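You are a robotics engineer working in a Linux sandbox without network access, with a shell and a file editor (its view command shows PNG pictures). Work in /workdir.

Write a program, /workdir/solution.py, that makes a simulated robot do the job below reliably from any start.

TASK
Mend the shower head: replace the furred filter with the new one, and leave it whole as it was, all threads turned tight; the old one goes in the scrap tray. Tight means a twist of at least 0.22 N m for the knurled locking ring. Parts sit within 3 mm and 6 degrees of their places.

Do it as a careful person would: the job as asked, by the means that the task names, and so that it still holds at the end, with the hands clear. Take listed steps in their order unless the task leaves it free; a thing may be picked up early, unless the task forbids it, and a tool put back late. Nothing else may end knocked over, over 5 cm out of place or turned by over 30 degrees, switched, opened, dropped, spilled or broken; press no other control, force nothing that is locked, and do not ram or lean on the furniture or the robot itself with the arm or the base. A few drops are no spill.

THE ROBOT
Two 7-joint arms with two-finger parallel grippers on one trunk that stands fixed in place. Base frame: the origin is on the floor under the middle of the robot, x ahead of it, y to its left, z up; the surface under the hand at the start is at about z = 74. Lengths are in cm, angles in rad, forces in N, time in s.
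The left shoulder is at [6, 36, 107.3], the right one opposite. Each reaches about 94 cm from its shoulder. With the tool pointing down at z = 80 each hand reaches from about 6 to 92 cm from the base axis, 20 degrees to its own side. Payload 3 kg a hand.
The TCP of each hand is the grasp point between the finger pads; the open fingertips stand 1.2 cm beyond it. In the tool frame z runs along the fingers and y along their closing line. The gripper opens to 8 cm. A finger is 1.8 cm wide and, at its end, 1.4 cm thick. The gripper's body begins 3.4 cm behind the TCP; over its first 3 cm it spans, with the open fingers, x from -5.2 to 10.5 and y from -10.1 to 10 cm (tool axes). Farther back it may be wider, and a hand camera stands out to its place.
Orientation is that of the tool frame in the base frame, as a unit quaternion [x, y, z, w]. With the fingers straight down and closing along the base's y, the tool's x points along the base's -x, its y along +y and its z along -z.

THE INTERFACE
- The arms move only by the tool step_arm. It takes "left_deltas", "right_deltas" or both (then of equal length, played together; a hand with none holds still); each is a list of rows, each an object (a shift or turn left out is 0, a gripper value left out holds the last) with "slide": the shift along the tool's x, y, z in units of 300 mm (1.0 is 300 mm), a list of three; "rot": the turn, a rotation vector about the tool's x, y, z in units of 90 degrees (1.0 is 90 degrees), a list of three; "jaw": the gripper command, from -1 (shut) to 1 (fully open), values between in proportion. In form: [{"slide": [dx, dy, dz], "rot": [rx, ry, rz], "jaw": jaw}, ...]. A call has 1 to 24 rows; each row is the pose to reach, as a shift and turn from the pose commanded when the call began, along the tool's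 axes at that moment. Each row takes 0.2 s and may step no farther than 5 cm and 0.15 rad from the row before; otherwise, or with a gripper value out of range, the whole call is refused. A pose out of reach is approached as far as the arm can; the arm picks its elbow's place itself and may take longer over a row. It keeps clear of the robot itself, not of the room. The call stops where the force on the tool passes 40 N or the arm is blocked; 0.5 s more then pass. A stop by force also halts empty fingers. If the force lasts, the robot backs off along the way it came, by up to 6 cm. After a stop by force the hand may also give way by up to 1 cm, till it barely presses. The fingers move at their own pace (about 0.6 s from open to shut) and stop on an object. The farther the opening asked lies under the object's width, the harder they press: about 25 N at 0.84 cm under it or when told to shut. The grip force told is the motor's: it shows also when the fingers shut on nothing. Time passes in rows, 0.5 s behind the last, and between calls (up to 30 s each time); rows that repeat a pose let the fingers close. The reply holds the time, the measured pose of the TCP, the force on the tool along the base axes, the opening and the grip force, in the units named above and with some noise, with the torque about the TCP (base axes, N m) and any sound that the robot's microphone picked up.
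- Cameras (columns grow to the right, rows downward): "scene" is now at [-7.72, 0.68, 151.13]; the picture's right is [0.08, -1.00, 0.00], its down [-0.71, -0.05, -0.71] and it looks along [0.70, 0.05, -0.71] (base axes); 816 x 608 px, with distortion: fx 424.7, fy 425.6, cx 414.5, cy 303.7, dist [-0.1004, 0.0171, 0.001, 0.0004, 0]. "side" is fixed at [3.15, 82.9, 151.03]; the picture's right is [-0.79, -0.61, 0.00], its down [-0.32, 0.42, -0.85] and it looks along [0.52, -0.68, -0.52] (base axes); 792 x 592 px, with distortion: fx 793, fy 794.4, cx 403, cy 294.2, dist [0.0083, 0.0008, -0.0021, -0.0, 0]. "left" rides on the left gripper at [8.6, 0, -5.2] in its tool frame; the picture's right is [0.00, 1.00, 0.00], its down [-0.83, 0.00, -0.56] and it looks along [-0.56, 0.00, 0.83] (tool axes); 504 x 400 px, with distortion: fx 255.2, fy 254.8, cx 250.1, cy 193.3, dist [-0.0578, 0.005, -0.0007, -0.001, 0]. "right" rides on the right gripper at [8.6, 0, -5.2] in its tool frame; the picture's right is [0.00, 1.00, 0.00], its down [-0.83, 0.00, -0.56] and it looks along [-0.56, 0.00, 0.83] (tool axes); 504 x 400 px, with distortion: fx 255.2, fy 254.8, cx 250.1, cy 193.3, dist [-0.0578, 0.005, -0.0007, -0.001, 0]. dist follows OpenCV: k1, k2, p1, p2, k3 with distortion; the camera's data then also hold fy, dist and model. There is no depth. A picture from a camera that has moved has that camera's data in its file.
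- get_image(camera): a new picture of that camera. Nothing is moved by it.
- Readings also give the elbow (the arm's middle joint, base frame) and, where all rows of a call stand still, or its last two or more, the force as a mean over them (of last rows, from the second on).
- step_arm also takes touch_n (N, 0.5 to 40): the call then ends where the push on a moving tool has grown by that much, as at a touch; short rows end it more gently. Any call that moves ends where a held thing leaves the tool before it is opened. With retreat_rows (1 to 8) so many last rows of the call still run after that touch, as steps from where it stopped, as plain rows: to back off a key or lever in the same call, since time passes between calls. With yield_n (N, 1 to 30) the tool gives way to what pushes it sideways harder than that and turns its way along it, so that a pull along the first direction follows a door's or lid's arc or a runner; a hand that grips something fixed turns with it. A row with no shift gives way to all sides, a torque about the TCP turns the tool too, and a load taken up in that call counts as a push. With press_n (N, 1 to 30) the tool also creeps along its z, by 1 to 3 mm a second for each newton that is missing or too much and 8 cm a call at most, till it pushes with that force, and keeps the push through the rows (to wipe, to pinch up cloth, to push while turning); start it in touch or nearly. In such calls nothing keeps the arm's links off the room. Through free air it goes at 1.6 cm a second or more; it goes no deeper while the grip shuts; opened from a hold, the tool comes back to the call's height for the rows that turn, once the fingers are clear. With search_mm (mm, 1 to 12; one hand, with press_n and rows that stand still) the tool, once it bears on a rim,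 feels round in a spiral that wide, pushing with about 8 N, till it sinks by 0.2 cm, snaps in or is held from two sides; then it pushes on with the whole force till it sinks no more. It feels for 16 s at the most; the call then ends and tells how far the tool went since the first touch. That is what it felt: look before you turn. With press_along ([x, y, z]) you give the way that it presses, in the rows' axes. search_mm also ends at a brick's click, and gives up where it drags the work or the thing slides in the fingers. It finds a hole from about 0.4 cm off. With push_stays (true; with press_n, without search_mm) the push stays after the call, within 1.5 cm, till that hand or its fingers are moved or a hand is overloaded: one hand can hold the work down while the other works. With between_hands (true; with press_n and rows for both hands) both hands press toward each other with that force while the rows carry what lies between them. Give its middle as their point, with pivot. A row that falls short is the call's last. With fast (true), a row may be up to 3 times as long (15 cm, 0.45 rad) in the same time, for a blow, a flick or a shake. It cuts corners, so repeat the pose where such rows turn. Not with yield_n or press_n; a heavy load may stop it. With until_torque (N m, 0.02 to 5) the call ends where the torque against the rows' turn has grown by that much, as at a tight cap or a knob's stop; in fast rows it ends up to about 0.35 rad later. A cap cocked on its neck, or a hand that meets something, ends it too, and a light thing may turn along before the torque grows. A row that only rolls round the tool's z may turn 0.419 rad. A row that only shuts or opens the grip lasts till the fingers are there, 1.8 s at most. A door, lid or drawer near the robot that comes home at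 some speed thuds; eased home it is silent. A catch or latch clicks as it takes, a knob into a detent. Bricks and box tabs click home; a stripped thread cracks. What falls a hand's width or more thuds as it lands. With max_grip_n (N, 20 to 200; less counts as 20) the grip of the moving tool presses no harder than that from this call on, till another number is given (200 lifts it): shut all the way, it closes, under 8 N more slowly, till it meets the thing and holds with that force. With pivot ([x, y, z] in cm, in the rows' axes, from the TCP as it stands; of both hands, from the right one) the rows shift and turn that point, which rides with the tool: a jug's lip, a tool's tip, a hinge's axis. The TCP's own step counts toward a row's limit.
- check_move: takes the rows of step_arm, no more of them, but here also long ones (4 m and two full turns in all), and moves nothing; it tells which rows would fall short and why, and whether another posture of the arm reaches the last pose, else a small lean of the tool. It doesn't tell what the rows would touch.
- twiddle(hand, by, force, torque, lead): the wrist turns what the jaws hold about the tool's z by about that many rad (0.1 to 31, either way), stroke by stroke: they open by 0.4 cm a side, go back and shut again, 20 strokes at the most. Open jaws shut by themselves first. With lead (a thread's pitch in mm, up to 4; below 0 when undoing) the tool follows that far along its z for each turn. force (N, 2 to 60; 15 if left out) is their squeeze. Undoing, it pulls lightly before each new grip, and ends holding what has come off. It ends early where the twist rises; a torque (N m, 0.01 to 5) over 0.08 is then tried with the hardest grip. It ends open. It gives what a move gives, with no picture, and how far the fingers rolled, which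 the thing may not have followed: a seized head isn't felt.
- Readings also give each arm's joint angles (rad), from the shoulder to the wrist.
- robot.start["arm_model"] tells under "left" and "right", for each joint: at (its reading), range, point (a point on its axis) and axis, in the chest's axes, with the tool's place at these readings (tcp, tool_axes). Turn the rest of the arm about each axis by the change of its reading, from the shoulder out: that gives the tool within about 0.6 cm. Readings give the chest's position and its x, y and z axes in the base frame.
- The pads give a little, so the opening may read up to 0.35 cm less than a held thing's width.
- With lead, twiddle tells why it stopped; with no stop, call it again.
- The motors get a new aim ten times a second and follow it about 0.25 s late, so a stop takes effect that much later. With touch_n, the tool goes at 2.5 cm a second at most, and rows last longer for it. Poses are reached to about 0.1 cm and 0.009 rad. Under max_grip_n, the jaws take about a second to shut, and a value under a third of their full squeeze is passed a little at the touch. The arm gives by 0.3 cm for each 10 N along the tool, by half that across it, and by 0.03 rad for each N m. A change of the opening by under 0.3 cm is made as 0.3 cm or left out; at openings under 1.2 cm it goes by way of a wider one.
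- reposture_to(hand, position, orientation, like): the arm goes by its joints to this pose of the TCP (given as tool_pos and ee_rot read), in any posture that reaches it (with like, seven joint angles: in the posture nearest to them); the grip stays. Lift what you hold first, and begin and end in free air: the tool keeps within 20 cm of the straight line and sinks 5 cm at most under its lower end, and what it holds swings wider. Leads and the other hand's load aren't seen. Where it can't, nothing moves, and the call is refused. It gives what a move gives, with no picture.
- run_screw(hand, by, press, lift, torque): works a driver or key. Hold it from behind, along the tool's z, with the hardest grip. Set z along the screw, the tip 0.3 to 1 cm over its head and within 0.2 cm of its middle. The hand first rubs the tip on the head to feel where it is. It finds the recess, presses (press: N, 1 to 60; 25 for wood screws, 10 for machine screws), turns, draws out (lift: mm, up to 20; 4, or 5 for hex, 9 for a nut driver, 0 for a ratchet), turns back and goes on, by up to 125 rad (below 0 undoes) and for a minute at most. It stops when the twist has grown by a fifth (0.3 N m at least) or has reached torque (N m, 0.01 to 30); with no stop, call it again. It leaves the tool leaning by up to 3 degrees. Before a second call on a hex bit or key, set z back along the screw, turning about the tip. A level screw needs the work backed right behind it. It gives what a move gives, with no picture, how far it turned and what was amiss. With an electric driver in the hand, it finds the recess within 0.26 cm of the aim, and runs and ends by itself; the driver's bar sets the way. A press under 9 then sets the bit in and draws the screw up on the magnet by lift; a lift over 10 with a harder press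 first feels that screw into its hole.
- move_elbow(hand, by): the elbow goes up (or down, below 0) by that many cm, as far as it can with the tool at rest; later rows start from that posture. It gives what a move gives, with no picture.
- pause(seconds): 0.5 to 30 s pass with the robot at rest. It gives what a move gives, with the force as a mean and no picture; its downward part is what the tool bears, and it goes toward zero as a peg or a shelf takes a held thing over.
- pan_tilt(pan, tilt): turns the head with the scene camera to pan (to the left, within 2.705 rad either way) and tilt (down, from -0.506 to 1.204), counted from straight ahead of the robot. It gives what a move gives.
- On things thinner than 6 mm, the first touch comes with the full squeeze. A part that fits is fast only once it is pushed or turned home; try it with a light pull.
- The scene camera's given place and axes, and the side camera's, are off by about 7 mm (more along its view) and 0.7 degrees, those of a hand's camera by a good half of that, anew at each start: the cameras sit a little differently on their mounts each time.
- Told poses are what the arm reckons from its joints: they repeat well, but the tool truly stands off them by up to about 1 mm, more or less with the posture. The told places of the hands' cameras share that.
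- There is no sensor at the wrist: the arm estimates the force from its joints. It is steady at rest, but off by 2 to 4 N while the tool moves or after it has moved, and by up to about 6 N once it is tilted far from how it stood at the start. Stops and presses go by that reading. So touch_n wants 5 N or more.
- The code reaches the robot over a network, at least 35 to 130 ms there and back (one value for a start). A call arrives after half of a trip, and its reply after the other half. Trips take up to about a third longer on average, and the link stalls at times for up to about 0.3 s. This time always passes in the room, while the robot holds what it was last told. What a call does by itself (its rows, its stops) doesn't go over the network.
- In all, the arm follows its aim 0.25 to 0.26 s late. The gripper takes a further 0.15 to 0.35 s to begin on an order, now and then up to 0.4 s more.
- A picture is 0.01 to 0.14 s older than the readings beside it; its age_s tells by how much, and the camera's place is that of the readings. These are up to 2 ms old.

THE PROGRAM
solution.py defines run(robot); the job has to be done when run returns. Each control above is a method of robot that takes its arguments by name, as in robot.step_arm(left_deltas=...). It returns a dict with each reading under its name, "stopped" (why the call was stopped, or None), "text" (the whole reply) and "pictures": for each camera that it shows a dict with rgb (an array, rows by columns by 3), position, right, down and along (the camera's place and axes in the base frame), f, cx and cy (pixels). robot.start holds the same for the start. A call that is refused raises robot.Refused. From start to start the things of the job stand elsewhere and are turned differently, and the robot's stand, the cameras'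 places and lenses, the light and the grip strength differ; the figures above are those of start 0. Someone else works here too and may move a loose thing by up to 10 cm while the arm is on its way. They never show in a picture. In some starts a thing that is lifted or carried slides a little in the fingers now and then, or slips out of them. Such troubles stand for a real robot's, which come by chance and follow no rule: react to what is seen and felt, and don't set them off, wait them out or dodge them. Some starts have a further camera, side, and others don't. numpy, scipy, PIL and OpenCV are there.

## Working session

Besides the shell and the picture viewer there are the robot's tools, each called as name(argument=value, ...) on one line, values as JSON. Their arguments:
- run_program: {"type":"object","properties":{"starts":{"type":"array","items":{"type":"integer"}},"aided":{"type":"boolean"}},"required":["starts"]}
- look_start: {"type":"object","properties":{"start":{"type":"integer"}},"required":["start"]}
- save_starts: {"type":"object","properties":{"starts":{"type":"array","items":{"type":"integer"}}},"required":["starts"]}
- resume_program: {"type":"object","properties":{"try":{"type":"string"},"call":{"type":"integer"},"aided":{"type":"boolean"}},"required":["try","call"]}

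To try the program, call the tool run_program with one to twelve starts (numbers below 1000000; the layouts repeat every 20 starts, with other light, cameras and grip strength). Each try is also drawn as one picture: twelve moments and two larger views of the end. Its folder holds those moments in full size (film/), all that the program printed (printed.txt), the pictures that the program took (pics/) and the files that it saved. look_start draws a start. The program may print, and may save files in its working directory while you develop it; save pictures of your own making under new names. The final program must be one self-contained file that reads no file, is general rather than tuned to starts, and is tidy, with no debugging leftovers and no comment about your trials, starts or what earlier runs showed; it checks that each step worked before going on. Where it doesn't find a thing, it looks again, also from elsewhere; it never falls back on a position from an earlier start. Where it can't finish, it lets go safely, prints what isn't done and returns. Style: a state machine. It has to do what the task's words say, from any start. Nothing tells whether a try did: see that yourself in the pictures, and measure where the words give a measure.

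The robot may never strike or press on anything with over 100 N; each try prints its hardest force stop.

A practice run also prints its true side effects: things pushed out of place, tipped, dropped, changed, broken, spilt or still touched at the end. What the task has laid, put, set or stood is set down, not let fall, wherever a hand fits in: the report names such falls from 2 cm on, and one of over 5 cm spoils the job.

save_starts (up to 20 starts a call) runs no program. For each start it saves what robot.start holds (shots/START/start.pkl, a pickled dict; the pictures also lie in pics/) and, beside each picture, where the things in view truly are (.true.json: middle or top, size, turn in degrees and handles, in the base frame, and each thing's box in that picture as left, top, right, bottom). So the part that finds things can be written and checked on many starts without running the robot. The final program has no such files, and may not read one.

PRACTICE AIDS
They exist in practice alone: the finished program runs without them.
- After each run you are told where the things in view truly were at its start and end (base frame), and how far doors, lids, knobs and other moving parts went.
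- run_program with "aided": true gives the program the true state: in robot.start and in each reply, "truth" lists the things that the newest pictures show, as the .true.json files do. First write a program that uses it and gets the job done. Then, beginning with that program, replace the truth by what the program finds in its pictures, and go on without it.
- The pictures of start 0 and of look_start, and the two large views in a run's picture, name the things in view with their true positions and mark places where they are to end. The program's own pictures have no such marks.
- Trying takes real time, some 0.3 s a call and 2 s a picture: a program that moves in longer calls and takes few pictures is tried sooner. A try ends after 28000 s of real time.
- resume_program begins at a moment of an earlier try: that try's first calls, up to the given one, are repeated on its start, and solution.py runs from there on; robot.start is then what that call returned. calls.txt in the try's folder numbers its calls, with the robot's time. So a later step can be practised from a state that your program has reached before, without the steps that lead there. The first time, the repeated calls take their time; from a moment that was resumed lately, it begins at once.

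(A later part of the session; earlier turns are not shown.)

```bash
cd /workdir && sed -n 1,330p src/b_job.py
```

```text
# ---------------------------------------------------------------------------------- arms

Load = namedtuple('Load', 'part centre axis')       # a held part, in the tool's frame
Grasp = namedtuple('Grasp', 'position axes')


class Dropped(Trouble):
    def __init__(self, part):
        super().__init__(f'the {part.name} left the fingers')


def gripper_points(opening):
    """Points that outline the open gripper, in the tool's frame."""
    def box(xs, ys, zs):
        ticks = [np.linspace(low, high, int((high - low) / 1.5) + 2) for low, high in (xs, ys, zs)]
        return np.stack(np.meshgrid(*ticks), -1).reshape(-1, 3)

    inner = opening / 2
    finger = np.vstack([box((-0.9, 0.9), (inner, inner + 1.4), (-0.6, 1.2)),
                        box((-1.1, 1.1), (inner, inner + 2.6), (-3.4, -1.6))])
    return np.vstack([finger, finger * [1, -1, 1],
                      box((-2.6, 2.6), (-10.1, 10.1), (-6.4, -3.4)),
                      box((-5.2, 10.5), (-2.4, 2.4), (-6.4, -3.4)),
                      box((-5.2, 5.2), (-5.0, 5.0), (-16.0, -8.0))])


class Arm:
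    """One arm with its gripper and camera. position and axes are the pose last commanded."""

    def __init__(self, robot, side):
        self.robot, self.side = robot, side
        self.sign = 1 if side == 'left' else -1
        self.shoulder = np.array([6.0, 36.0 * self.sign, 107.3])
        self.home = np.array([42.0, 42.0 * self.sign, TABLE + 30])
        self.mount = np.zeros(6)
        self.load = None
        self.read(robot.start)
        self.position, self.axes = self.tool, self.tool_axes

    def read(self, reply):
        self.tool = np.array(reply[f'{self.side}_tool_pos'], float)
        self.tool_axes = Rotation.from_quat(reply[f'{self.side}_ee_rot']).as_matrix()
        self.opening = reply[f'{self.side}_gripper_width']
        self.squeeze = reply[f'{self.side}_finger_force']

    @property
    def yaw(self):
        return np.arctan2(-self.tool_axes[0, 1], self.tool_axes[1, 1])

    def holds(self, part):
        return abs(self.opening - part.width) < 0.5 and self.squeeze > 5

    def within_reach(self, point):
        """The nearest place over which the hand can stand."""
        distance = apart(point, self.shoulder)
        return at(self.shoulder + (point - self.shoulder) * min(1, REACH / distance), point[2])

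    def row(self, position, axes):
        return dict(slide=list(self.axes.T @ (position - self.position) / 30),
                    rot=list(Rotation.from_matrix(self.axes.T @ axes).as_rotvec() / (np.pi / 2)))

    def can_pass(self, poses):
        reply = self.robot.check_move(**{f'{self.side}_deltas': [self.row(*pose) for pose in poses]})
        return 'every row is in reach' in reply['text']

    def play(self, rows, **options):
        reply = self.robot.step_arm(**{f'{self.side}_deltas': rows}, **options)
        self.read(reply)
        return reply['stopped']

    def move(self, position=None, axes=None, stride=4.0, turn=0.13, rest=0, **options):
        """Go straight to a pose in rows of at most stride and turn. Returns whether a touch or a
        twist that the options ask for ended the move."""
        position = self.position if position is None else np.array(position, float)
        axes = self.axes if axes is None else axes
        while True:
            shift = self.axes.T @ (position - self.position)
            twist = Rotation.from_matrix(self.axes.T @ axes).as_rotvec()
            if turn > 0.15:
                twist[:2] = 0       # only rows that just roll may be this long
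            needed = max(1, int(np.ceil(max(np.linalg.norm(shift) / stride, np.linalg.norm(twist) / turn))))
            shares = np.arange(1, min(needed, 24 - rest) + 1) / needed
            stopped = self.play([dict(slide=list(shift * share / 30), rot=list(twist * share / (np.pi / 2)))
                                 for share in [*shares, *[shares[-1]] * rest]], **options)
            self.position = self.position + self.axes @ shift * shares[-1]
            self.axes = self.axes @ rot(twist * shares[-1])
            if stopped or 'press_n' in options or np.linalg.norm(self.tool - self.position) > 0.4:
                self.position, self.axes = self.tool, self.tool_axes
                position = position if stopped or shares[-1] < 1 else self.tool
            elif not options and turn <= 0.15:
                self.position = self.position + 0.25 * (self.tool - self.position)
                drift = Rotation.from_matrix(self.tool_axes @ self.axes.T).as_rotvec()
                self.axes = rot(0.25 * drift) @ self.axes
            if self.load and (not self.holds(self.load.part) or 'left the tool' in str(stopped)):
                raise Dropped(self.load.part)
            if stopped and not options:
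                raise Trouble(f'the {self.side} arm was stopped: {stopped}')
            if stopped or shares[-1] == 1:
                return bool(stopped)

    def rise(self, height=TRAVEL):
        if self.position[2] < height - 0.3:
            self.move(at(self.position, height), stride=1.5 if self.load else 3.0)

    def travel(self, position, axes=hand()):
        """Up, across and down, by way of the middle of the wrist's range if the turn is long."""
        self.rise(max(TRAVEL, min(position[2], TRAVEL + 4)))
        if abs(np.arctan2(-axes[0, 1], axes[1, 1]) - self.yaw) > 3.0:
            self.move(axes=hand())
        self.move(at(position, max(position[2], TRAVEL)), axes)
        if position[2] < TRAVEL:
            self.move(position, stride=2.5)

    def go_home(self):
        if np.linalg.norm(self.position - self.home) > 1:
            self.travel(self.home)

    def open(self, width=8.0):
        self.load = None
        self.play([dict(jaw=min(width / 4 - 1, 1.0))])

    def shut(self, force=GRIP):
        self.play([dict(jaw=-1.0)], max_grip_n=force)

    def look(self):
        return View(self.robot.get_image(camera=self.side)['pictures'][self.side], self.mount)

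    def look_over(self, point, height=TRAVEL, yaw=0.0):
        self.travel(self.within_reach(at(point, height)), hand(yaw))
        return self.look()

    def held_pose(self):
        return Pose(self.tool + self.tool_axes @ self.load.centre, self.tool_axes @ self.load.axis, 1.0)

    def measure_load(self, view):
        """See how the held part sits between the fingers, in which it may have slid."""
        x, y, z = self.tool_axes.T
        solid, held = self.load.part.solid, self.held_pose()
        pose = max((solid.refine([view], held._replace(centre=held.centre - slid * UP),
                                 [0.12 * x, 0.05 * y, 0.2 * z], [0.05 * y]) for slid in (0, 0.5, 1.0)),
                   key=lambda pose: pose.score)
        if pose.score < 0.6 * GOOD_FIT:
            raise Trouble(f'the {self.load.part.name} sits askew in the fingers')
        self.load = self.load._replace(centre=self.tool_axes.T @ (pose.centre - self.tool),
                                       axis=self.tool_axes.T @ pose.axis)
        return pose


# ---------------------------------------------------------------------------------- the bench

class Bench:
    """What stands on the table, and the grasps and places that this leaves free."""
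    AREA = level_grid(np.array([60.0, 0.0, TABLE]), 55, 0.5)

    def __init__(self):
        self.plates = {}            # plate: footprint
        self.places = {}            # part: where its middle was last seen or let go
        self.head = None            # the head's axis, at the height of the body's rim
        self.scene_error = np.zeros(3)
        self.backdrop = None        # the table as the scene camera first saw it
        self.room = None            # distance from what is not bare table

    def record(self, view):
        self.backdrop = view.sample(view.light, self.AREA + 1.5 * UP)
        self.room = 0.5 * cv2.distanceTransform(np.uint8(bare_table(view.colour(self.AREA))), cv2.DIST_L2, 3)

    def changes(self, view):
        """Places where the scene camera sees something other than at first."""
        change = view.sample(view.light, self.AREA + 1.5 * UP) - self.backdrop
        change = blur(change - np.median(change, (0, 1)), 1.0)
        amount = blur((change ** 2).mean(2), 2.0)
        return [self.AREA[index] - self.scene_error for index in peaks(amount, 11, 12)
                if amount[index] > 8 * np.median(amount)]

    def move_head(self, centre):
        self.plates[HOLDER].centre = at(centre, TABLE)
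        for part, place in self.places.items():
            if self.head is not None and self.on_head(place):
                self.places[part] = at(centre, place[2])
        self.head = at(centre, BODY_TOP)

    def on_head(self, centre):
        return apart(centre, self.head) < 3.0 and centre[2] > BODY_TOP - 1.5

    def floor(self, point):
        """Height of the surface at a point."""
        return max([TABLE] + [plate.floor for plate, print_ in self.plates.items() if print_.outside(point) < 0])

    def heights(self, points, part, centre):
        """Height of whatever stands under each point, with a margin, apart from the part at centre."""
        heights = np.full(points.shape[:-1], TABLE)
        for plate, footprint in self.plates.items():
            outside = footprint.outside(points)
            heights = np.maximum(heights, np.where(outside < -1.0, plate.floor, plate.rim) * (outside < 0.5))
        radius, top = (2.6, SEAL_TOP - 0.2) if self.on_head(centre) else (3.2, HEAD_TOP)
        heights = np.maximum(heights, top * (apart(points, self.head) < radius))
        for other, place in self.places.items():
            if other is not part and not self.on_head(place):
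                heights = np.maximum(heights, (TABLE + 4.0) * (apart(points, place) < other.radius + 0.8))
        return heights

    def clearance(self, positions, axes, part, centre):
        """How far the open gripper stays over everything at each of these poses."""
        points = gripper_points(min(part.width + 2.2, 8.0)) @ axes.transpose(0, 2, 1) + positions[:, None]
        return (points[..., 2] - self.heights(points, part, centre)).min(1)

    def free_spot(self, part):
        """A place on the bare table in front of the head, clear of the other parts."""
        spots = self.AREA - self.scene_error
        room = np.minimum(self.room, apart(spots, self.head) - 8.0)
        for footprint in self.plates.values():
            room = np.minimum(room, footprint.outside(spots))
        for other, place in self.places.items():
            if other is not part:
                room = np.minimum(room, apart(spots, place) - 5.0)
        wanted = np.array([min(self.head[0] - 16, 50), 0.5 * self.head[1] + 3])
        cost = apart(spots, wanted) + 10 * np.maximum(7.0 - room, 0) + 100 * (spots[..., 0] > self.head[0] - 6)
        return spots[np.unravel_index(cost.argmin(), cost.shape)]

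    @staticmethod
    def rests(load, floor):
        """Ways to set a held part down so that it settles square: (cost, pitch, tool height), the
        best first. Upright is best, then on its side, from where it can be stood up."""
        options = []
        outline = gripper_points(load.part.width)
        for pitch in np.arange(-0.6, 1.2, 0.05):
            axes = hand(0, pitch)
            tilt = lean(axes @ load.axis)
            quarters = round(tilt / (np.pi / 2))
            miss = abs(tilt - quarters * np.pi / 2)
            height = floor + load.part.depth(axes @ load.axis) - axes[2] @ load.centre
            if miss < SETTLES and height + (outline @ axes[2]).min() > floor + 0.15:
                options.append((10 * quarters + 4 * miss + 0.2 * abs(pitch), pitch, height))
        return sorted(options)

    def grasps(self, part, pose):
        """Free grasps of a part, the best first: those from which it can be set down upright, then
        those with the hand most nearly straight."""
        yaws = list(np.arange(-7, 8) * 0.25)
        if LEVEL < lean(pose.axis) < np.pi - LEVEL:
            heading = np.arctan2(pose.axis[1], pose.axis[0])
            yaws += [yaw for yaw in heading + np.pi * np.arange(-1, 2) if abs(yaw) < 1.8]
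        options = []
        for yaw in yaws:
            closing = hand(yaw)[:, 1]
            roll = closing @ pose.axis
            if abs(roll) > 0.35:
                continue
            closing = unit(closing - roll * pose.axis)
            under = unit(closing[2] * closing - UP)
            for pitch in np.arange(-6, 12) * 0.1:
                z = rot(pitch * closing) @ under
                grip = pose.centre - np.sign(z @ pose.axis) * part.grip * pose.axis
                for back in (0.0, 0.3, 0.6):
                    cost = 0.3 * abs(yaw) + abs(pitch) + 3 * abs(roll) + 2 * back
                    options.append((cost, Grasp(grip - back * z, np.c_[np.cross(closing, z), closing, z])))
        positions, axes = (np.array([grasp[i] for _, grasp in options]) for i in (0, 1))
        clear = np.minimum(*(self.clearance(positions - away * axes[:, :, 2], axes, part, pose.centre)
                             for away in (0, 3)))
        ranked = []
        for (cost, grasp), gap in zip(options, clear):
            rests = self.rests(load_of(part, pose, grasp), TABLE) if gap > 0.05 else []
            if rests:
                ranked.append((cost + rests[0][0] + 3 * max(0.25 - gap, 0), grasp))
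        return [grasp for _, grasp in sorted(ranked, key=lambda pair: pair[0])]


def load_of(part, pose, grasp):
    return Load(part, grasp.axes.T @ (pose.centre - grasp.position), grasp.axes.T @ pose.axis)


# ---------------------------------------------------------------------------------- the job

class State(Enum):
    SURVEY = 'find the head and the trays'
    CALIBRATE = 'measure the head with the hand cameras'
    UNSCREW = 'unscrew the locking ring'
    REMOVE_RING = 'set the locking ring aside'
    REMOVE_FACE = 'set the spray face aside'
    SCRAP_FILTER = 'put the furred filter in the scrap tray'
    FIT_FILTER = 'fit the new filter'
    FIT_FACE = 'fit the spray face'
    FIT_RING = 'put the locking ring on'
    TIGHTEN = 'turn the locking ring tight'
    INSPECT = 'check the closed head'
    DONE = 'done'


class Job:
    """The state machine. Each state is a method that returns the next state."""
    MOST_VISITS = 8

    def __init__(self, robot):
        self.robot = robot
        self.left, self.right = Arm(robot, 'left'), Arm(robot, 'right')
        self.bench = Bench()
        self.engaged = THREAD       # how far the ring is screwed on
        self.scrapped = False       # whether the furred filter was set down in its tray

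    def run(self):
        state, visits = State.SURVEY, Counter()
        while state is not State.DONE and visits[state] < self.MOST_VISITS:
            visits[state] += 1
            try:
                state = getattr(self, state.name.lower())()
            except (Trouble, self.robot.Refused) as trouble:
                print(f'While trying to {state.value}: {trouble}.')
                self.let_go()
        for arm in (self.left, self.right):
            arm.go_home()
        states = list(State)
        undone = [later.value for later in states[states.index(state):-1]]
        print('Not done: ' + '; '.join(undone) + '.' if undone else 'The shower head is mended.')

    # ------------------------------------------------------------------ states

    def survey(self):
        bench = self.bench
        view = self.find_plates()
        bench.record(view)
        bench.move_head(bench.plates[HOLDER].centre)
        bench.places = {part: at(bench.head, part.seat) for part in (OLD, FACE, RING)}
        bench.places[NEW] = at(bench.plates[SPARES].centre, SPARES.floor + NEW.half)
        return State.CALIBRATE

    def calibrate(self):
        bench = self.bench
        seen = bench.head
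```

```bash
cd /workdir && sed -n 331,800p src/b_job.py; cat src/z_dev.py
```

```text
        for arm in (self.right, self.left):
            self.use(arm)
            top, sightings = at(bench.head, HEAD_TOP), []
            for yaw, rise in ((0, 12), (0, 4.6), (0.9, 4.6), (-1.7, 10), (-1.7, 4.6)):
                view = arm.look_over(top, HEAD_TOP + rise, yaw * arm.sign)
                nozzles = find_nozzles(view, top, 1.5 if sightings else 12)
                if nozzles.score > GOOD_NOZZLES:
                    top = nozzles.centre
                    sightings.append((view, nozzles))
                elif not sightings:
                    print('The spray face is not where the scene camera showed it.')
                    return State.SURVEY
            if len(sightings) < 4:
                raise Trouble('the nozzles do not show from all sides')
            arm.mount, top = solve_mount(sightings)
            bench.move_head(top)
        if apart(seen, bench.head) < 4:
            bench.scene_error = seen - bench.head
            for plate in (SPARES, SCRAP):
                bench.plates[plate].centre = bench.plates[plate].centre - bench.scene_error
        return State.UNSCREW

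    def unscrew(self):
        """Turn the ring off in strokes. It is free once the face stays down when the ring is lifted."""
        arm, (low, high) = self.use(self.left), STROKE
        head = self.find_head(arm, FACE.seated, FACE.seat, yaw=low)
        arm.open()
        arm.move(self.ring_grip(), stride=2)
        for stroke in range(12):
            self.grip_ring(arm, HARD_GRIP if stroke == 0 else GRIP)
            self.engaged = max(self.engaged - (high - low), 0)
            grip = self.ring_grip()
            last = self.engaged == 0
            arm.move(grip + 0.15 * last * UP, hand(high), turn=0.15 if stroke == 0 or last else 0.3)
            if last:
                arm.move(grip + 1.0 * UP, stride=0.4)
                if self.face_stays(arm, head):
                    arm.load = Load(RING, RING.grip * UP, -UP)
                    self.put_down(arm, self.bench.free_spot(RING))
                    return State.REMOVE_RING
                arm.move(grip, stride=0.4)
            arm.open(7.2)
            arm.move(grip, hand(low), turn=0.4)
        raise Trouble('the ring does not come free')

    def remove_ring(self):
        return State.REMOVE_FACE if self.is_aside(RING) else State.REMOVE_RING

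    def remove_face(self):
        return State.SCRAP_FILTER if self.is_aside(FACE) else State.REMOVE_FACE

    def scrap_filter(self):
        arm, tray = self.right, self.bench.plates[SCRAP]
        pose = self.locate(OLD)
        in_tray = tray.outside(pose.centre) < -1.0 and pose.centre[2] < SCRAP.rim
        if in_tray and self.scrapped:
            return State.FIT_FILTER
        self.scrapped = False
        if self.take(arm, OLD, pose):
            self.put_down(arm, self.find_scrap_tray(arm))
            self.scrapped = True
        elif in_tray:
            return State.FIT_FILTER
        else:
            self.set_aside(OLD, pose)
        return State.SCRAP_FILTER

    def fit_filter(self):
        return State.FIT_FACE if self.is_fitted(NEW, BODY, BODY_TOP) else State.FIT_FILTER

    def fit_face(self):
        return State.FIT_RING if self.is_fitted(FACE, NEW.seated, NEW.seat) else State.FIT_FACE

    def fit_ring(self):
        return State.TIGHTEN if self.is_fitted(RING, FACE.seated, FACE.seat) else State.FIT_RING

    def tighten(self):
        """Press the ring into the thread's mouth, then follow the thread down until the twist rises."""
        arm, (low, high) = self.use(self.left), STROKE
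        self.find_head(arm, FACE.seated, FACE.seat, yaw=high)
        arm.open()
        arm.move(self.ring_grip(), stride=2)
        while self.engaged < THREAD + 6:
            ending = self.engaged > THREAD - 5
            self.grip_ring(arm, HARD_GRIP if ending else GRIP)
            start = arm.yaw
            if self.engaged == 0:
                resisted = arm.move(axes=hand(low), press_n=4, until_torque=TIGHT_TORQUE)
            else:
                resisted = arm.move(self.ring_grip(high - low), hand(low), turn=0.13 if ending else 0.3,
                                    until_torque=TIGHT_TORQUE)
            turned = start - arm.yaw
            self.engaged += turned
            if resisted and (self.engaged > THREAD - 1.0 or turned < 0.5):
                arm.open()
                return State.INSPECT
            arm.open(7.2)
            arm.move(self.ring_grip(), hand(high), turn=0.4)
        print('The ring turns on without getting tight.')
        arm.open()
        self.engaged = THREAD
        return State.UNSCREW if self.ring_height(arm) < RING_TIGHT + 0.3 else State.REMOVE_RING

    def inspect(self):
        arm = self.use(self.left)
        if self.ring_height(arm) < RING_TIGHT + 0.3:
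            return State.DONE
        print('The ring is tight but not down on the face.')
        return State.UNSCREW

    # ------------------------------------------------------------------ looking

    def use(self, arm):
        """Clear the work for one arm."""
        (self.right if arm is self.left else self.left).go_home()
        return arm

    def arms_for(self, part, point):
        """Both arms, first the one that should look at or take a part lying there."""
        usual, other = (self.right, self.left) if part is OLD else (self.left, self.right)
        distance = apart(point, usual.shoulder)
        return (other, usual) if distance > max(REACH + 3, apart(point, other.shoulder)) else (usual, other)

    def scene(self):
        for arm in (self.left, self.right):
            arm.go_home()
        return View(self.robot.get_image(camera='scene')['pictures']['scene'])

    def find_plates(self):
        for pan, tilt in ((0.0, 0.8), (0.3, 0.9), (-0.3, 0.7)):
            self.robot.pan_tilt(pan=pan, tilt=tilt)
            view, found = self.scene(), []
            for plate in (SCRAP, SPARES, HOLDER):
                found.append(find_plate(view, plate, (60, 0), 45, found))
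                if found[-1] is None:
                    break
            else:
                self.bench.plates = {footprint.plate: footprint for footprint in found}
                return view
        raise Trouble('the holder or a tray does not show')

    def find_head(self, arm, solid, level, yaw=0.0):
        """Look for the head by what is now its top, and end over it. A held part is kept out of
        the line of sight."""
        bench = self.bench
        offset, height = (1.5 * np.array([np.cos(yaw), np.sin(yaw), 0]), level + 9) if arm.load else (0, TRAVEL)
        for reach, rise in ((1.5, 0), (12, 8), (1.5, 0), (None, None), (12, 8), (1.5, 0)):
            if reach is None:
                holder = find_plate(self.scene(), HOLDER, (60, 0), 45, [bench.plates[SPARES]])
                if holder:
                    bench.move_head(holder.centre - bench.scene_error)
                continue
            self.view = arm.look_over(bench.head + offset, max(height, TRAVEL) + rise, yaw)
            pose = fit_upright(self.view, solid, at(bench.head, level), reach)[0]
            if pose.score > GOOD_FIT:
                bench.move_head(pose.centre)
                if rise == 0:
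                    return bench.head
        raise Trouble('the head does not show')

    def find_scrap_tray(self, arm):
        bench = self.bench
        for height in (TRAVEL, TRAVEL + 12):
            tray = find_plate(arm.look_over(bench.plates[SCRAP].centre, height), SCRAP, bench.plates[SCRAP].centre, 12)
            if tray:
                break
        else:
            tray = find_plate(self.scene(), SCRAP, (60, 0), 45)
            if tray is None:
                raise Trouble('the scrap tray does not show')
        bench.plates[SCRAP] = tray
        return at(tray.centre, SCRAP.floor)

    def locate(self, part):
        """Find a part: upright near where it was last, or else lying anyhow wherever it may have got to."""
        bench = self.bench
        last = bench.places[part]
        pose = self.find_standing(part, last)
        if pose is None:
            print(f'Searching for the {part.name}.')
            pose = next(filter(None, (self.find_lying(part, point) for point in self.suspects(part, last))), None)
        if pose is None:
            raise Trouble(f'the {part.name} is nowhere to be seen')
        bench.places[part] = pose.centre
        return pose

    def find_standing(self, part, near):
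        bench = self.bench
        arm = self.use(self.arms_for(part, near)[0])
        arm.open()
        if bench.on_head(near):
            view = arm.look_over(bench.head)
            pose = fit_upright(view, part.seated, at(bench.head, part.seat), 1.5)[0]
            free = part.seated.refine([view], pose, ANY_SHIFT, ANY_TURN)
            if (is_upright(view, part, part.seated, pose)
                    and abs(free.centre[2] - part.seat) < 0.35 and lean(free.axis) < LEVEL):
                bench.move_head(pose.centre)
                return pose
        for reach in (2, 12, 2):
            view = arm.look_over(near)
            for pose in fit_upright(view, part.solid, at(near, bench.floor(near) + part.half), reach):
                if is_upright(view, part, part.solid, pose):
                    near = pose.centre
                    free = part.solid.refine([view], pose, ANY_SHIFT, ANY_TURN)
                    if reach == 2 and abs(free.centre[2] - near[2]) < 0.7 and lean(free.axis) < 1.5 * LEVEL:
                        return pose
                    break
        return None

    def find_lying(self, part, point):
        arm = self.use(self.arms_for(part, point)[0])
        views = [arm.look_over(point, max(TRAVEL, point[2] + 10), yaw) for yaw in (0, 1.2, -1.2)]
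        pose = fit_lying(views, part, point)
        if pose and apart(pose.centre, point) > 2.5:
            views = [arm.look_over(pose.centre, max(TRAVEL, point[2] + 10), yaw) for yaw in (-1.2, 0, 1.2)]
            pose = fit_lying(views, part, at(pose.centre, point[2]))
        return pose

    def suspects(self, part, last):
        """Points of surfaces on which a lost part may lie, the likeliest first."""
        bench = self.bench

        def surface(point):
            return at(point, bench.floor(point))

        by_head = apart(last, bench.head) < 8
        if by_head:
            yield bench.head + 1.0 * UP
        if apart(last, bench.head) > 4:
            yield surface(last)
        others = [place for other, place in bench.places.items() if other is not part]
        for point in sorted(bench.changes(self.scene()), key=lambda point: apart(point, last)):
            if min(apart(point, place) for place in [bench.head, *others]) > 3.5:
                yield surface(point)
        for radius, count in ((5, 5), (10, 10)):
            for out in sorted(circle(UP, count), key=lambda out: -out[0]):
                if by_head or out[0] > 0.7:
                    yield surface(bench.head + radius * out)

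    def face_stays(self, arm, head):
        view = arm.look()
        down, lifted = (FACE.solid.refine([view], Pose(at(head, FACE.seat + rise), UP, 0), SIDEWAYS / 2).score
                        for rise in (0, 0.9))
        return down > lifted

    def ring_height(self, arm):
        """Height of the ring's middle on the head, from two sides."""
        views = [arm.look_over(self.bench.head, yaw=yaw) for yaw in (-1.2, 0.0)]
        head = fit_upright(views[1], FACE.seated, at(self.bench.head, FACE.seat), 1.5)[0]
        pose = max((RING.seated.refine(views, Pose(at(head.centre, level), UP, 0), ANY_SHIFT * [0.5, 0.5, 1])
                    for level in (RING_TIGHT, RING.seat)), key=lambda pose: pose.score)
        if min(head.score, pose.score) < 0.6 * GOOD_FIT:
            raise Trouble('the ring does not show on the head')
        return pose.centre[2]

    # ------------------------------------------------------------------ handling

    def ring_grip(self, further=0.0):
        """Where the hand holds the ring, now or after a further turn."""
        return at(self.bench.head, RING_TIGHT + 0.55 + LEAD * max(THREAD - self.engaged - further, 0))

    @staticmethod
    def grip_ring(arm, force):
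        arm.shut(force)
        if not arm.holds(RING):
            raise Trouble('the fingers did not close on the ring')

    def take(self, arm, part, pose):
        """Grip a part. Returns False if this arm has no free grasp of it."""
        bench = self.bench
        for grasp in bench.grasps(part, pose)[:40]:
            before = grasp.position - 4 * grasp.axes[:, 2]
            if arm.can_pass([(at(before, TRAVEL), grasp.axes), (before, grasp.axes), grasp]):
                break
        else:
            return False
        self.use(arm).open(part.width + 2.2)
        arm.travel(before, grasp.axes)
        solid = part.seated if bench.on_head(pose.centre) else part.solid
        close = solid.refine([arm.look()], pose, SIDEWAYS)
        if close.score < 0.7 * GOOD_FIT:
            raise Trouble(f'the {part.name} is no longer where it was seen')
        if arm.move(grasp.position + close.centre - pose.centre, stride=0.8, touch_n=10):
            raise Trouble(f'the hand met something on its way to the {part.name}')
        arm.shut()
        if not arm.holds(part):
            raise Trouble(f'the fingers did not close on the {part.name}')
        arm.load = load_of(part, pose, grasp)
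        return True

    def put_down(self, arm, spot):
        """Set the held part down on a surface, as nearly upright as the hand can."""
        load, part = arm.load, arm.load.part
        arm.rise()
        for _, pitch, height in self.bench.rests(load, spot[2]):
            axes = hand(0, pitch)
            position = at(spot - axes @ load.centre, height)
            if arm.can_pass([(at(position, TRAVEL), axes), (position, axes)]):
                break
        else:
            raise Trouble(f'the hand cannot set the {part.name} down there')
        arm.travel(position + 2.0 * UP, axes)
        arm.move(position - 0.6 * UP, stride=0.3, touch_n=5)
        self.release(arm)

    def release(self, arm):
        part = arm.load.part
        self.bench.places[part] = arm.held_pose().centre
        arm.open(part.width + 2.2)
        arm.move(arm.position - 3 * arm.axes[:, 2], stride=1.5)
        arm.rise()

    def set_aside(self, part, pose):
        for arm in self.arms_for(part, pose.centre):
            if self.take(arm, part, pose):
                return self.put_down(arm, self.bench.free_spot(part))
        raise Trouble(f'neither hand can get at the {part.name}')

    def is_aside(self, part):
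        """Whether the part is seen standing clear of the head; if not, it is moved."""
        pose = self.locate(part)
        if apart(pose.centre, self.bench.head) > 10 and lean(pose.axis) < LEVEL:
            return True
        self.set_aside(part, pose)
        return False

    def is_fitted(self, part, base, base_level):
        """Whether the part is seen in its seat; if not, it is put there, or first stood up."""
        arm, pose = self.left, self.locate(part)
        on_head = self.bench.on_head(pose.centre)
        if on_head and abs(pose.centre[2] - part.seat) < 0.3 and lean(pose.axis) < LEVEL:
            return True
        if on_head or lean(pose.axis) > LEVEL or not self.take(arm, part, pose):
            self.set_aside(part, pose)
        elif lean(-arm.load.axis) > LEVEL:
            self.put_down(arm, self.bench.free_spot(part))
        else:
            self.insert(arm, base, base_level)
        return False

    def insert(self, arm, base, base_level):
        """Lower the held part into its seat by touch; if it stops short, feel round for the way in."""
        part = arm.load.part
        head = self.find_head(arm, base, base_level)
        if lean(arm.measure_load(self.view).axis) > LEVEL:
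            raise Trouble(f'the {part.name} has turned in the fingers')
        seated = at(head, part.seat) - hand() @ arm.load.centre
        arm.move(at(seated, arm.position[2]))
        arm.move(seated + (part.entry + 1.0) * UP, stride=1.5)
        arm.move(seated - 0.5 * UP, stride=0.3, touch_n=5)
        if arm.measure_load(arm.look()).centre[2] > part.seat + 0.3:
            arm.move(rest=3, press_n=8, search_mm=3)
            if arm.measure_load(arm.look()).centre[2] > part.seat + 0.3:
                raise Trouble(f'the {part.name} does not go into its seat')
        self.release(arm)

    def let_go(self):
        """After trouble, set down what is still held and bring the empty hands up."""
        for arm in (self.left, self.right):
            for spot in (True, False):
                try:
                    if arm.load and arm.holds(arm.load.part) and spot:
                        self.put_down(arm, self.bench.free_spot(arm.load.part))
                    elif arm.load and arm.holds(arm.load.part):
                        arm.move(at(arm.position, TABLE), stride=0.5, touch_n=5)
                    if arm.load:
                        self.bench.places[arm.load.part] = arm.held_pose().centre
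                    arm.open()
                    arm.rise()
                    break
                except (Trouble, self.robot.Refused) as trouble:
                    print(f'While letting go: {trouble}.')


def run(robot):
    Job(robot).run()


# ================= development harness (not part of the final program)
import pickle as _pk, time as _time, traceback as _tb, os as _os
_LOG = open('log.txt', 'w')
np.set_printoptions(precision=2, suppress=True, linewidth=200)
_S = dict(t=0, n=0, calls=0, truth={}, depth=0)
def _log(*a):
    print(f"{_S['t']:6.1f} #{_S['calls']}", '  ' * _S['depth'], *a, file=_LOG); _LOG.flush()
_print = print
def print(*a, **k):
    if 'file' not in k: _log('PRINT', *a)
    _print(*a, **k)
def _fmt(v):
    if isinstance(v, Pose): return f'Pose({v.centre} lean {np.degrees(lean(v.axis)):.0f} head {np.degrees(np.arctan2(v.axis[1], v.axis[0])):.0f} s {v.score:.2f})'
    if isinstance(v, Part): return v.name
    if isinstance(v, Arm): return v.side
    if isinstance(v, Nozzles): return f'Nozzles({v.score:.2f} {v.centre})'
    if isinstance(v, Footprint): return f'{v.plate.name} {v.centre} {np.degrees(v.yaw):.0f}'
    if isinstance(v, Plate): return v.name
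    if isinstance(v, Grasp): return f'Grasp({v.position} z {v.axes[:, 2]} y {v.axes[:, 1]})'
    if isinstance(v, (list, tuple)): return '[' + ', '.join(_fmt(x) for x in v[:3]) + ']'
    if isinstance(v, View): return 'view'
    if isinstance(v, (Solid, Job, Bench)): return ''
    if isinstance(v, (float, np.floating)): return f'{v:.2f}'
    return str(v)
def _trace(owner, name, enter=False):
    f = owner[name] if isinstance(owner, dict) else getattr(owner, name)
    def g(*a, **k):
        if enter: _log('>', name, *map(_fmt, a)); _S['depth'] += 1
        try: r = f(*a, **k)
        except Trouble as e: _log('!', name, e); raise
        finally: _S['depth'] -= enter
        _log('<' if enter else '=', name, *([] if enter else map(_fmt, a)), '->', _fmt(r)); return r
    if isinstance(owner, dict): owner[name] = g
    else: setattr(owner, name, g)
for _n in [s.name.lower() for s in State][:-1] + 'find_head find_scrap_tray locate find_standing find_lying take put_down insert let_go ring_height'.split(): _trace(Job, _n, True)
for _n in 'find_plate find_nozzles solve_mount fit_upright fit_lying is_upright'.split(): _trace(globals(), _n)
_trace(Job, 'face_stays'); _trace(Arm, 'measure_load'); _trace(Bench, 'free_spot'); _trace(Bench, 'changes')
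class _Robot:
    def __init__(s, r): s.r = r; s.start = r.start; s.Refused = r.Refused; s.job = None
    def __getattr__(s, name):
        def call(**k):
            if name == 'step_arm' and INJECT: k = INJECT(s, k)
            _S['calls'] += 1
            rep = getattr(s.r, name)(**k); _S['t'] = rep.get('t', _S['t'])
            if name == 'get_image':
                d = dict(rep['pictures'][k['camera']]); d['rgb'] = cv2.imencode('.png', d['rgb'])[1]; d['truth'] = rep.get('truth'); d['cam'] = k['camera']
                d['mount'] = getattr(s.job, k['camera']).mount if k['camera'] != 'scene' else np.zeros(6)
                _S['n'] += 1; _pk.dump(d, open(f"{_S['n']:03d}.pkl", 'wb'))
                _log('pic', _S['n'], k['camera'], ' | '.join(f"{t['name'].split()[-1] if 'filter' not in t['name'] else t['name'][:3]} {t['centre']} t{t['tilt']}" for t in rep.get('truth') or [] if 'centre' in t and t['name'].split()[-1] in ('filter', 'face', 'ring', 'body')))
            elif name == 'step_arm':
                side = 'left' if 'left_deltas' in k else 'right'
                keys = ('t:', 'left_', 'right_', 'chest', 'head pan', 'left joints', 'right joints', 'taken')
                x = ' | '.join(l for l in rep['text'].split('\n') if not l.startswith(keys))
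                o = {a: b for a, b in k.items() if 'deltas' not in a}
                if x or o: _log('.', side, o, rep[side + '_tool_pos'], 'F', rep[side + '_ft_force'], 'M', rep[side + '_moment'], 'w', rep[side + '_gripper_width'], rep[side + '_finger_force'], x[:250])
            elif name == 'check_move' and 'every row' not in rep['text']: _log('check', rep['text'][:160].replace('\n', ' '))
            return rep
        return call
INJECT = None
def run(robot):
    r = _Robot(robot); r.job = Job(r); t0 = _time.time()
    try: r.job.run()
    except Exception: _print(_tb.format_exc()[-1200:])
    _print('t', _S['t'], 'real', round(_time.time() - t0))
```

```bash
cd /workdir && ls dev runs | head -150; cat dev/ds.py dev/pv.py; cat dev/u5.py; cat dev/v2.py
```

```text
dev:
a.png
b.png
b1.png
b2.png
b3.png
b4.png
ds.py
geo.py
lib0.py
lib1.py
m.py
mont.py
mounts.pkl
pv.py
scenes0.png
scenes1.png
t.py
t1.py
t10.py
t11.py
t2.py
t3.py
t4.py
t5.py
t6.py
t7.py
t8.py
t9.py
tab.py
u1.py
u2.py
u3.py
u4.py
u5.py
v1.py
v2.py
x1.py
x10.py
x11.py
x12.py
x2.py
x3.py
x4.py
x5.py
x6.py
x7.py
x8.py
x9.py
zoom.py

runs:
002_start1
003_start1
004_start1
005_start1
006_start1
007_start1
008_start1
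009_start0
009_start18
009_start8
010_start2
010_start3
011_start4
011_start5
011_start6
011_start7
012_start10
012_start11
012_start12
012_start13
012_start14
012_start26
012_start8
012_start9
013_start9
014_start9
015_start9
016_start8
017_start9
018_start9
019_start9
020_start9
021_start9
022_start9
023_start15
023_start16
023_start17
023_start18
023_start19
023_start20
023_start21
023_start22
023_start23
023_start24
023_start25
023_start27
024_start8
025_start8
import pickle,glob,cv2,numpy as np,os
def load(f):
    d=pickle.load(open(f,'rb'))
    if d['rgb'].ndim!=3: d['rgb']=cv2.imdecode(d['rgb'],1)
    d['file']=f
    return d
def tru(d,name):
    for t in d.get('truth') or []:
        if t['name']==name and 'centre' in t: return t
FACE,RING,OLD,NEW,BODY,HOLDER='spray face','knurled locking ring','furred filter','new filter','shower head body','shower head holder'
import sys; sys.path.insert(0,'dev'); sys.path.insert(0,'src')
import glob,cv2,numpy as np
from ds import load,tru
def pics(run,ns): return [f"{glob.glob('runs/'+run+'*')[0]}/{int(n):03d}.pkl" for n in ns]
if __name__=='__main__':
    from zoom import sheet
    sheet(pics(sys.argv[1],sys.argv[4:]),None,float(sys.argv[2]),int(sys.argv[3]))
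import sys,time; sys.path.insert(0,'dev'); sys.path.insert(0,'src')
import ds,glob,pickle,os
from ds import load,tru
from a_vision import *
np.set_printoptions(precision=2,suppress=True,linewidth=220)
M=pickle.load(open('dev/mounts.pkl','rb'))
R={}
for run in M:
  for tags,P,n,seated in ((['new12'],NEW,ds.NEW,0),(['face212'],FACE,ds.FACE,0),(['ring212'],RING,ds.RING,0),(['head4.5'],RING,ds.RING,1),(['head4.5','004_cal'],RING,ds.RING,1),(['head4.5','005_cal'],RING,ds.RING,1),(['head4.5','004_cal','005_cal'],RING,ds.RING,1),(['head4.5','004_cal'],FACE,ds.FACE,1),(['newin_left'],NEW,ds.NEW,1),(['facein_left'],FACE,ds.FACE,1),(['old_L'],OLD,ds.OLD,1)):
    g=[sorted(glob.glob(run+f'/*{tag}.pkl')) for tag in tags]
    if not all(g): continue
    D=[load(x[-1]) for x in g]; vs=[View(d,M[run]) for d in D]; t=tru(D[0],n)
    if not t or t['tilt']>3 : continue
    c=np.array(t['centre'])
    if not 50<vs[0].project(c)[0]<450: continue
    S=P.seated if seated else P.solid
    pose=fit_upright(vs[0],S,c,1.5)[0]; pose=S.refine(vs,pose,SIDEWAYS); free=S.refine(vs,pose,ANY_SHIFT,ANY_TURN)
    flip=S.refine(vs,flipped(pose),SIDEWAYS)
    wrong=S.refine(vs,pose._replace(centre=pose.centre+[0,0,0.6]),SIDEWAYS*2)
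    R.setdefault((str(tags),P.name),[]).append([pose.score,*(pose.centre-c)[:2],free.centre[2]-c[2],np.degrees(lean(free.axis)),pose.score/free.score,flip.score/pose.score,wrong.score/pose.score])
print('score dx dy | free dz lean | con/free flip/con high/con')
for k,v in R.items(): v=np.array(v); print(k,len(v),'\n  min',v.min(0),'med',np.median(v,0),'max',v.max(0))
from v1 import *
from dataclasses import dataclass, field
TABLE=74.0
def unit(v):
    return v / (np.linalg.norm(v, axis=-1, keepdims=True) + 1e-12)

def frame(axis):
    a = unit(np.cross(axis, [0.13, 0.99, 0.02]))
    return a, np.cross(axis, a)

def edge_field(light):
    smooth = blur(light, 0.8)
    gx, gy = (cv2.Sobel(smooth, cv2.CV_32F, *d) / 8 for d in ((1, 0), (0, 1)))
    xx, yy, xy = (gx * gx).mean(2), (gy * gy).mean(2), (gx * gy).mean(2)
    power = xx + yy
    floor = K1 * np.median(power) + K2 ** 2
    crest = (power / (cv2.dilate(power, np.ones((3, 3), np.uint8)) + 1e-9))**K3
    return np.dstack([xx - yy, 2 * xy]) * (crest / (power + floor))[..., None]
K1,K2,K3=4,0.008,1

@dataclass
class Solid:
    name: str
    outline: list
    rims: list
    walls: list

    def __post_init__(self):
        self.section = np.zeros((400, 100), np.uint8)
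        cv2.fillPoly(self.section, [np.array([[r * 25, z * 25 + 200] for r, z in self.outline]).round().astype(np.int32)], 1)
        self.section = cv2.erode(self.section, np.ones((3, 3), np.uint8))

    def edges(self, eye, centre, axis, spacing=0.25):
        a, b = frame(axis)
        points, tangents, weights = [], [], []
        for r, z, weight in self.rims:
            t = np.linspace(0, 2 * np.pi, int(2 * np.pi * r / spacing), endpoint=False)[:, None]
            points.append(r * (np.cos(t) * a + np.sin(t) * b) + z * axis)
            tangents.append(np.cos(t) * b - np.sin(t) * a)
            weights.append(np.full(len(t), weight))
        sight = eye - centre
        across = sight - (sight @ axis) * axis
        far = np.linalg.norm(across)
        for r, low, high, weight in self.walls:
            if far > 1.2 * r:
                for side in (-1, 1):
                    foot = r * (r / far * unit(across) + side * np.sqrt(1 - (r / far) ** 2) * np.cross(axis, unit(across)))
                    z = np.arange(low + spacing / 2, high, spacing)[:, None]
                    points.append(foot + z * axis)
                    tangents.append(np.tile(axis, (len(z), 1)))
                    weights.append(np.full(len(z), weight))
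        points, tangents, weights = map(np.concatenate, (points, tangents, weights))
        ray = unit(sight - points)
        path = points[:, None] + ray[:, None] * np.arange(0.15, 7, 0.15)[:, None]
        z = path @ axis
        r = np.sqrt(np.maximum((path ** 2).sum(-1) - z ** 2, 0))
        hidden = self.section[np.clip(z * 25 + 200.5, 0, 399).astype(int), np.minimum(r * 25 + 0.5, 99).astype(int)].any(1)
        weights = weights * np.linalg.norm(np.cross(tangents, ray), axis=1)
        return points[~hidden], tangents[~hidden], weights[~hidden]

S_NEW = Solid('new filter', [(0, -1.4), (1.38, -1.4), (1.5, -1.28), (1.5, 1.22), (1.32, 1.4), (0, 1.4)],
            [(1.19, 1.4, 1.0), (1.5, 1.22, 0.8), (1.5, -1.28, 1.0)], [(1.5, -1.28, 1.22, 1.0)])
S_OLD = Solid('furred filter', S_NEW.outline, [(1.5, 1.22, 1.0), (1.5, -1.28, 1.0)], S_NEW.walls)
S_FACE = Solid('spray face', [(1.85, -1.7), (2.42, -1.7), (2.42, -1.35), (2.23, -1.35), (2.23, 1.5), (2.03, 1.69), (0, 1.69), (0, 1.2), (1.85, 1.2)],
             [(2.03, 1.69, 1.0), (2.23, 1.5, 0.7), (2.23, -1.35, 1.0), (2.42, -1.35, 0.5), (2.42, -1.7, 0.5), (1.85, -1.7, 1.0)], [(2.23, -1.35, 1.5, 1.0)])
S_RING = Solid('knurled locking ring', [(2.5, -0.85), (2.85, -0.85), (2.85, 0.85), (2.23, 0.85), (2.23, 0.43), (2.5, 0.43)],
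             [(2.23, 0.85, 1.0), (2.85, 0.84, 0.7), (2.83, -0.82, 0.6), (2.5, -0.85, 1.0), (2.22, 0.43, 0.5)], [(2.86, -0.85, 0.85, 0.7)])
S_BODY = Solid('shower head body', [(0, -1.0), (2.44, -1.0), (2.44, 0), (1.82, 0), (1.8, 0.6), (1.53, 0.6), (1.53, 0), (0, 0)],
             [(2.43, 0, 1.0), (1.84, 0.1, 0.8), (1.8, 0.56, 0.8), (1.53, 0.6, 0.8), (2.46, -0.94, 1.0)], [(2.45, -0.94, 0, 1.0)])
SOL={s.name:s for s in (S_NEW,S_OLD,S_FACE,S_RING,S_BODY)}

def agreement(view, fieldim, points, tangents, weights):
    """points (..., n, 3)"""
    uv = view.project(points)
    along = unit(view.project(points + 0.02 * tangents) - uv)
    flat = uv.reshape(-1, uv.shape[-2], 2).astype(np.float32)
    seen = np.concatenate([cv2.remap(fieldim, flat[i:i+30000], None, cv2.INTER_LINEAR) for i in range(0,len(flat),30000)]).reshape(uv.shape)
    match = seen[..., 0] * (along[..., 1] ** 2 - along[..., 0] ** 2) - 2 * seen[..., 1] * along[..., 0] * along[..., 1]
    return match @ weights / weights.sum()

def refine(views, solid, centre, axis, spread, rounds=7, count=240):
    """spread: rows of (dx,dy,dz, rx,ry,rz) free motions"""
    spread = np.array(spread, float)
    rng = np.random.default_rng(0)
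    for k in range(rounds):
        moves = rng.normal(size=(count, len(spread))) @ spread * 0.62 ** k
        moves[0] = 0
        turns = Rotation.from_rotvec(moves[:, 3:]).as_matrix().transpose(0, 2, 1)
        scores = 0
        for view in views:
            p, t, w = solid.edges(view.place, centre, axis)
            scores = scores + agreement(view, view.soft if k < 2 else view.sharp, p @ turns + (centre + moves[:, :3])[:, None], t @ turns, w) / len(views)
        best = moves[np.argsort(-scores)[:max(2,count // 40)]].mean(0)
        centre, axis = centre + best[:3], rot(best[3:]) @ axis
    return scores.max(), centre, axis

def scan(view, solid, centre, axis, reach, step=0.2):
    ticks = np.arange(-reach, reach + step / 2, step)
    grid = np.stack(np.meshgrid(ticks, ticks, [0.0], indexing='ij'), -1)[:, :, 0] + centre
    scores = np.zeros(grid.shape[:2])
    n = int(6 / step)
    for i in range(0, len(ticks), n):
        for j in range(0, len(ticks), n):
            tile = grid[i:i + n, j:j + n]
            p, t, w = solid.edges(view.place, tile.mean((0, 1)), axis, 0.5)
            scores[i:i + n, j:j + n] = agreement(view, view.soft, tile[:, :, None] + p, t, w)
    return scores, grid

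def mkview(d,mount=np.zeros(6)):
    v=View(d,mount); v.sharp=edge_field(v.light); v.soft=blur(v.sharp,1.0); return v
def draw(v,solid,c,axis,half=4,size=460,col=(0,0,255)):
    u=v.project(c); k=half*v.focal[0]/np.dot(c-v.place,v.axes[2]); s=size/(2*k)
    A=np.array([[s,0,size/2-s*u[0]],[0,s,size/2-s*u[1]]])
    im=cv2.warpAffine(v.rgb[:,:,::-1],A,(size,size),flags=cv2.INTER_CUBIC).astype(float)
    im=np.ascontiguousarray((255*np.clip(im/np.percentile(im[size//4:-size//4,size//4:-size//4],99),0,1)**0.6).astype(np.uint8))
    p,t,w=solid.edges(v.place,c,axis)
    for q in v.project(p+c): cv2.circle(im,tuple((A@np.r_[q,1]).round().astype(int)),1,col,-1)
    return im
```

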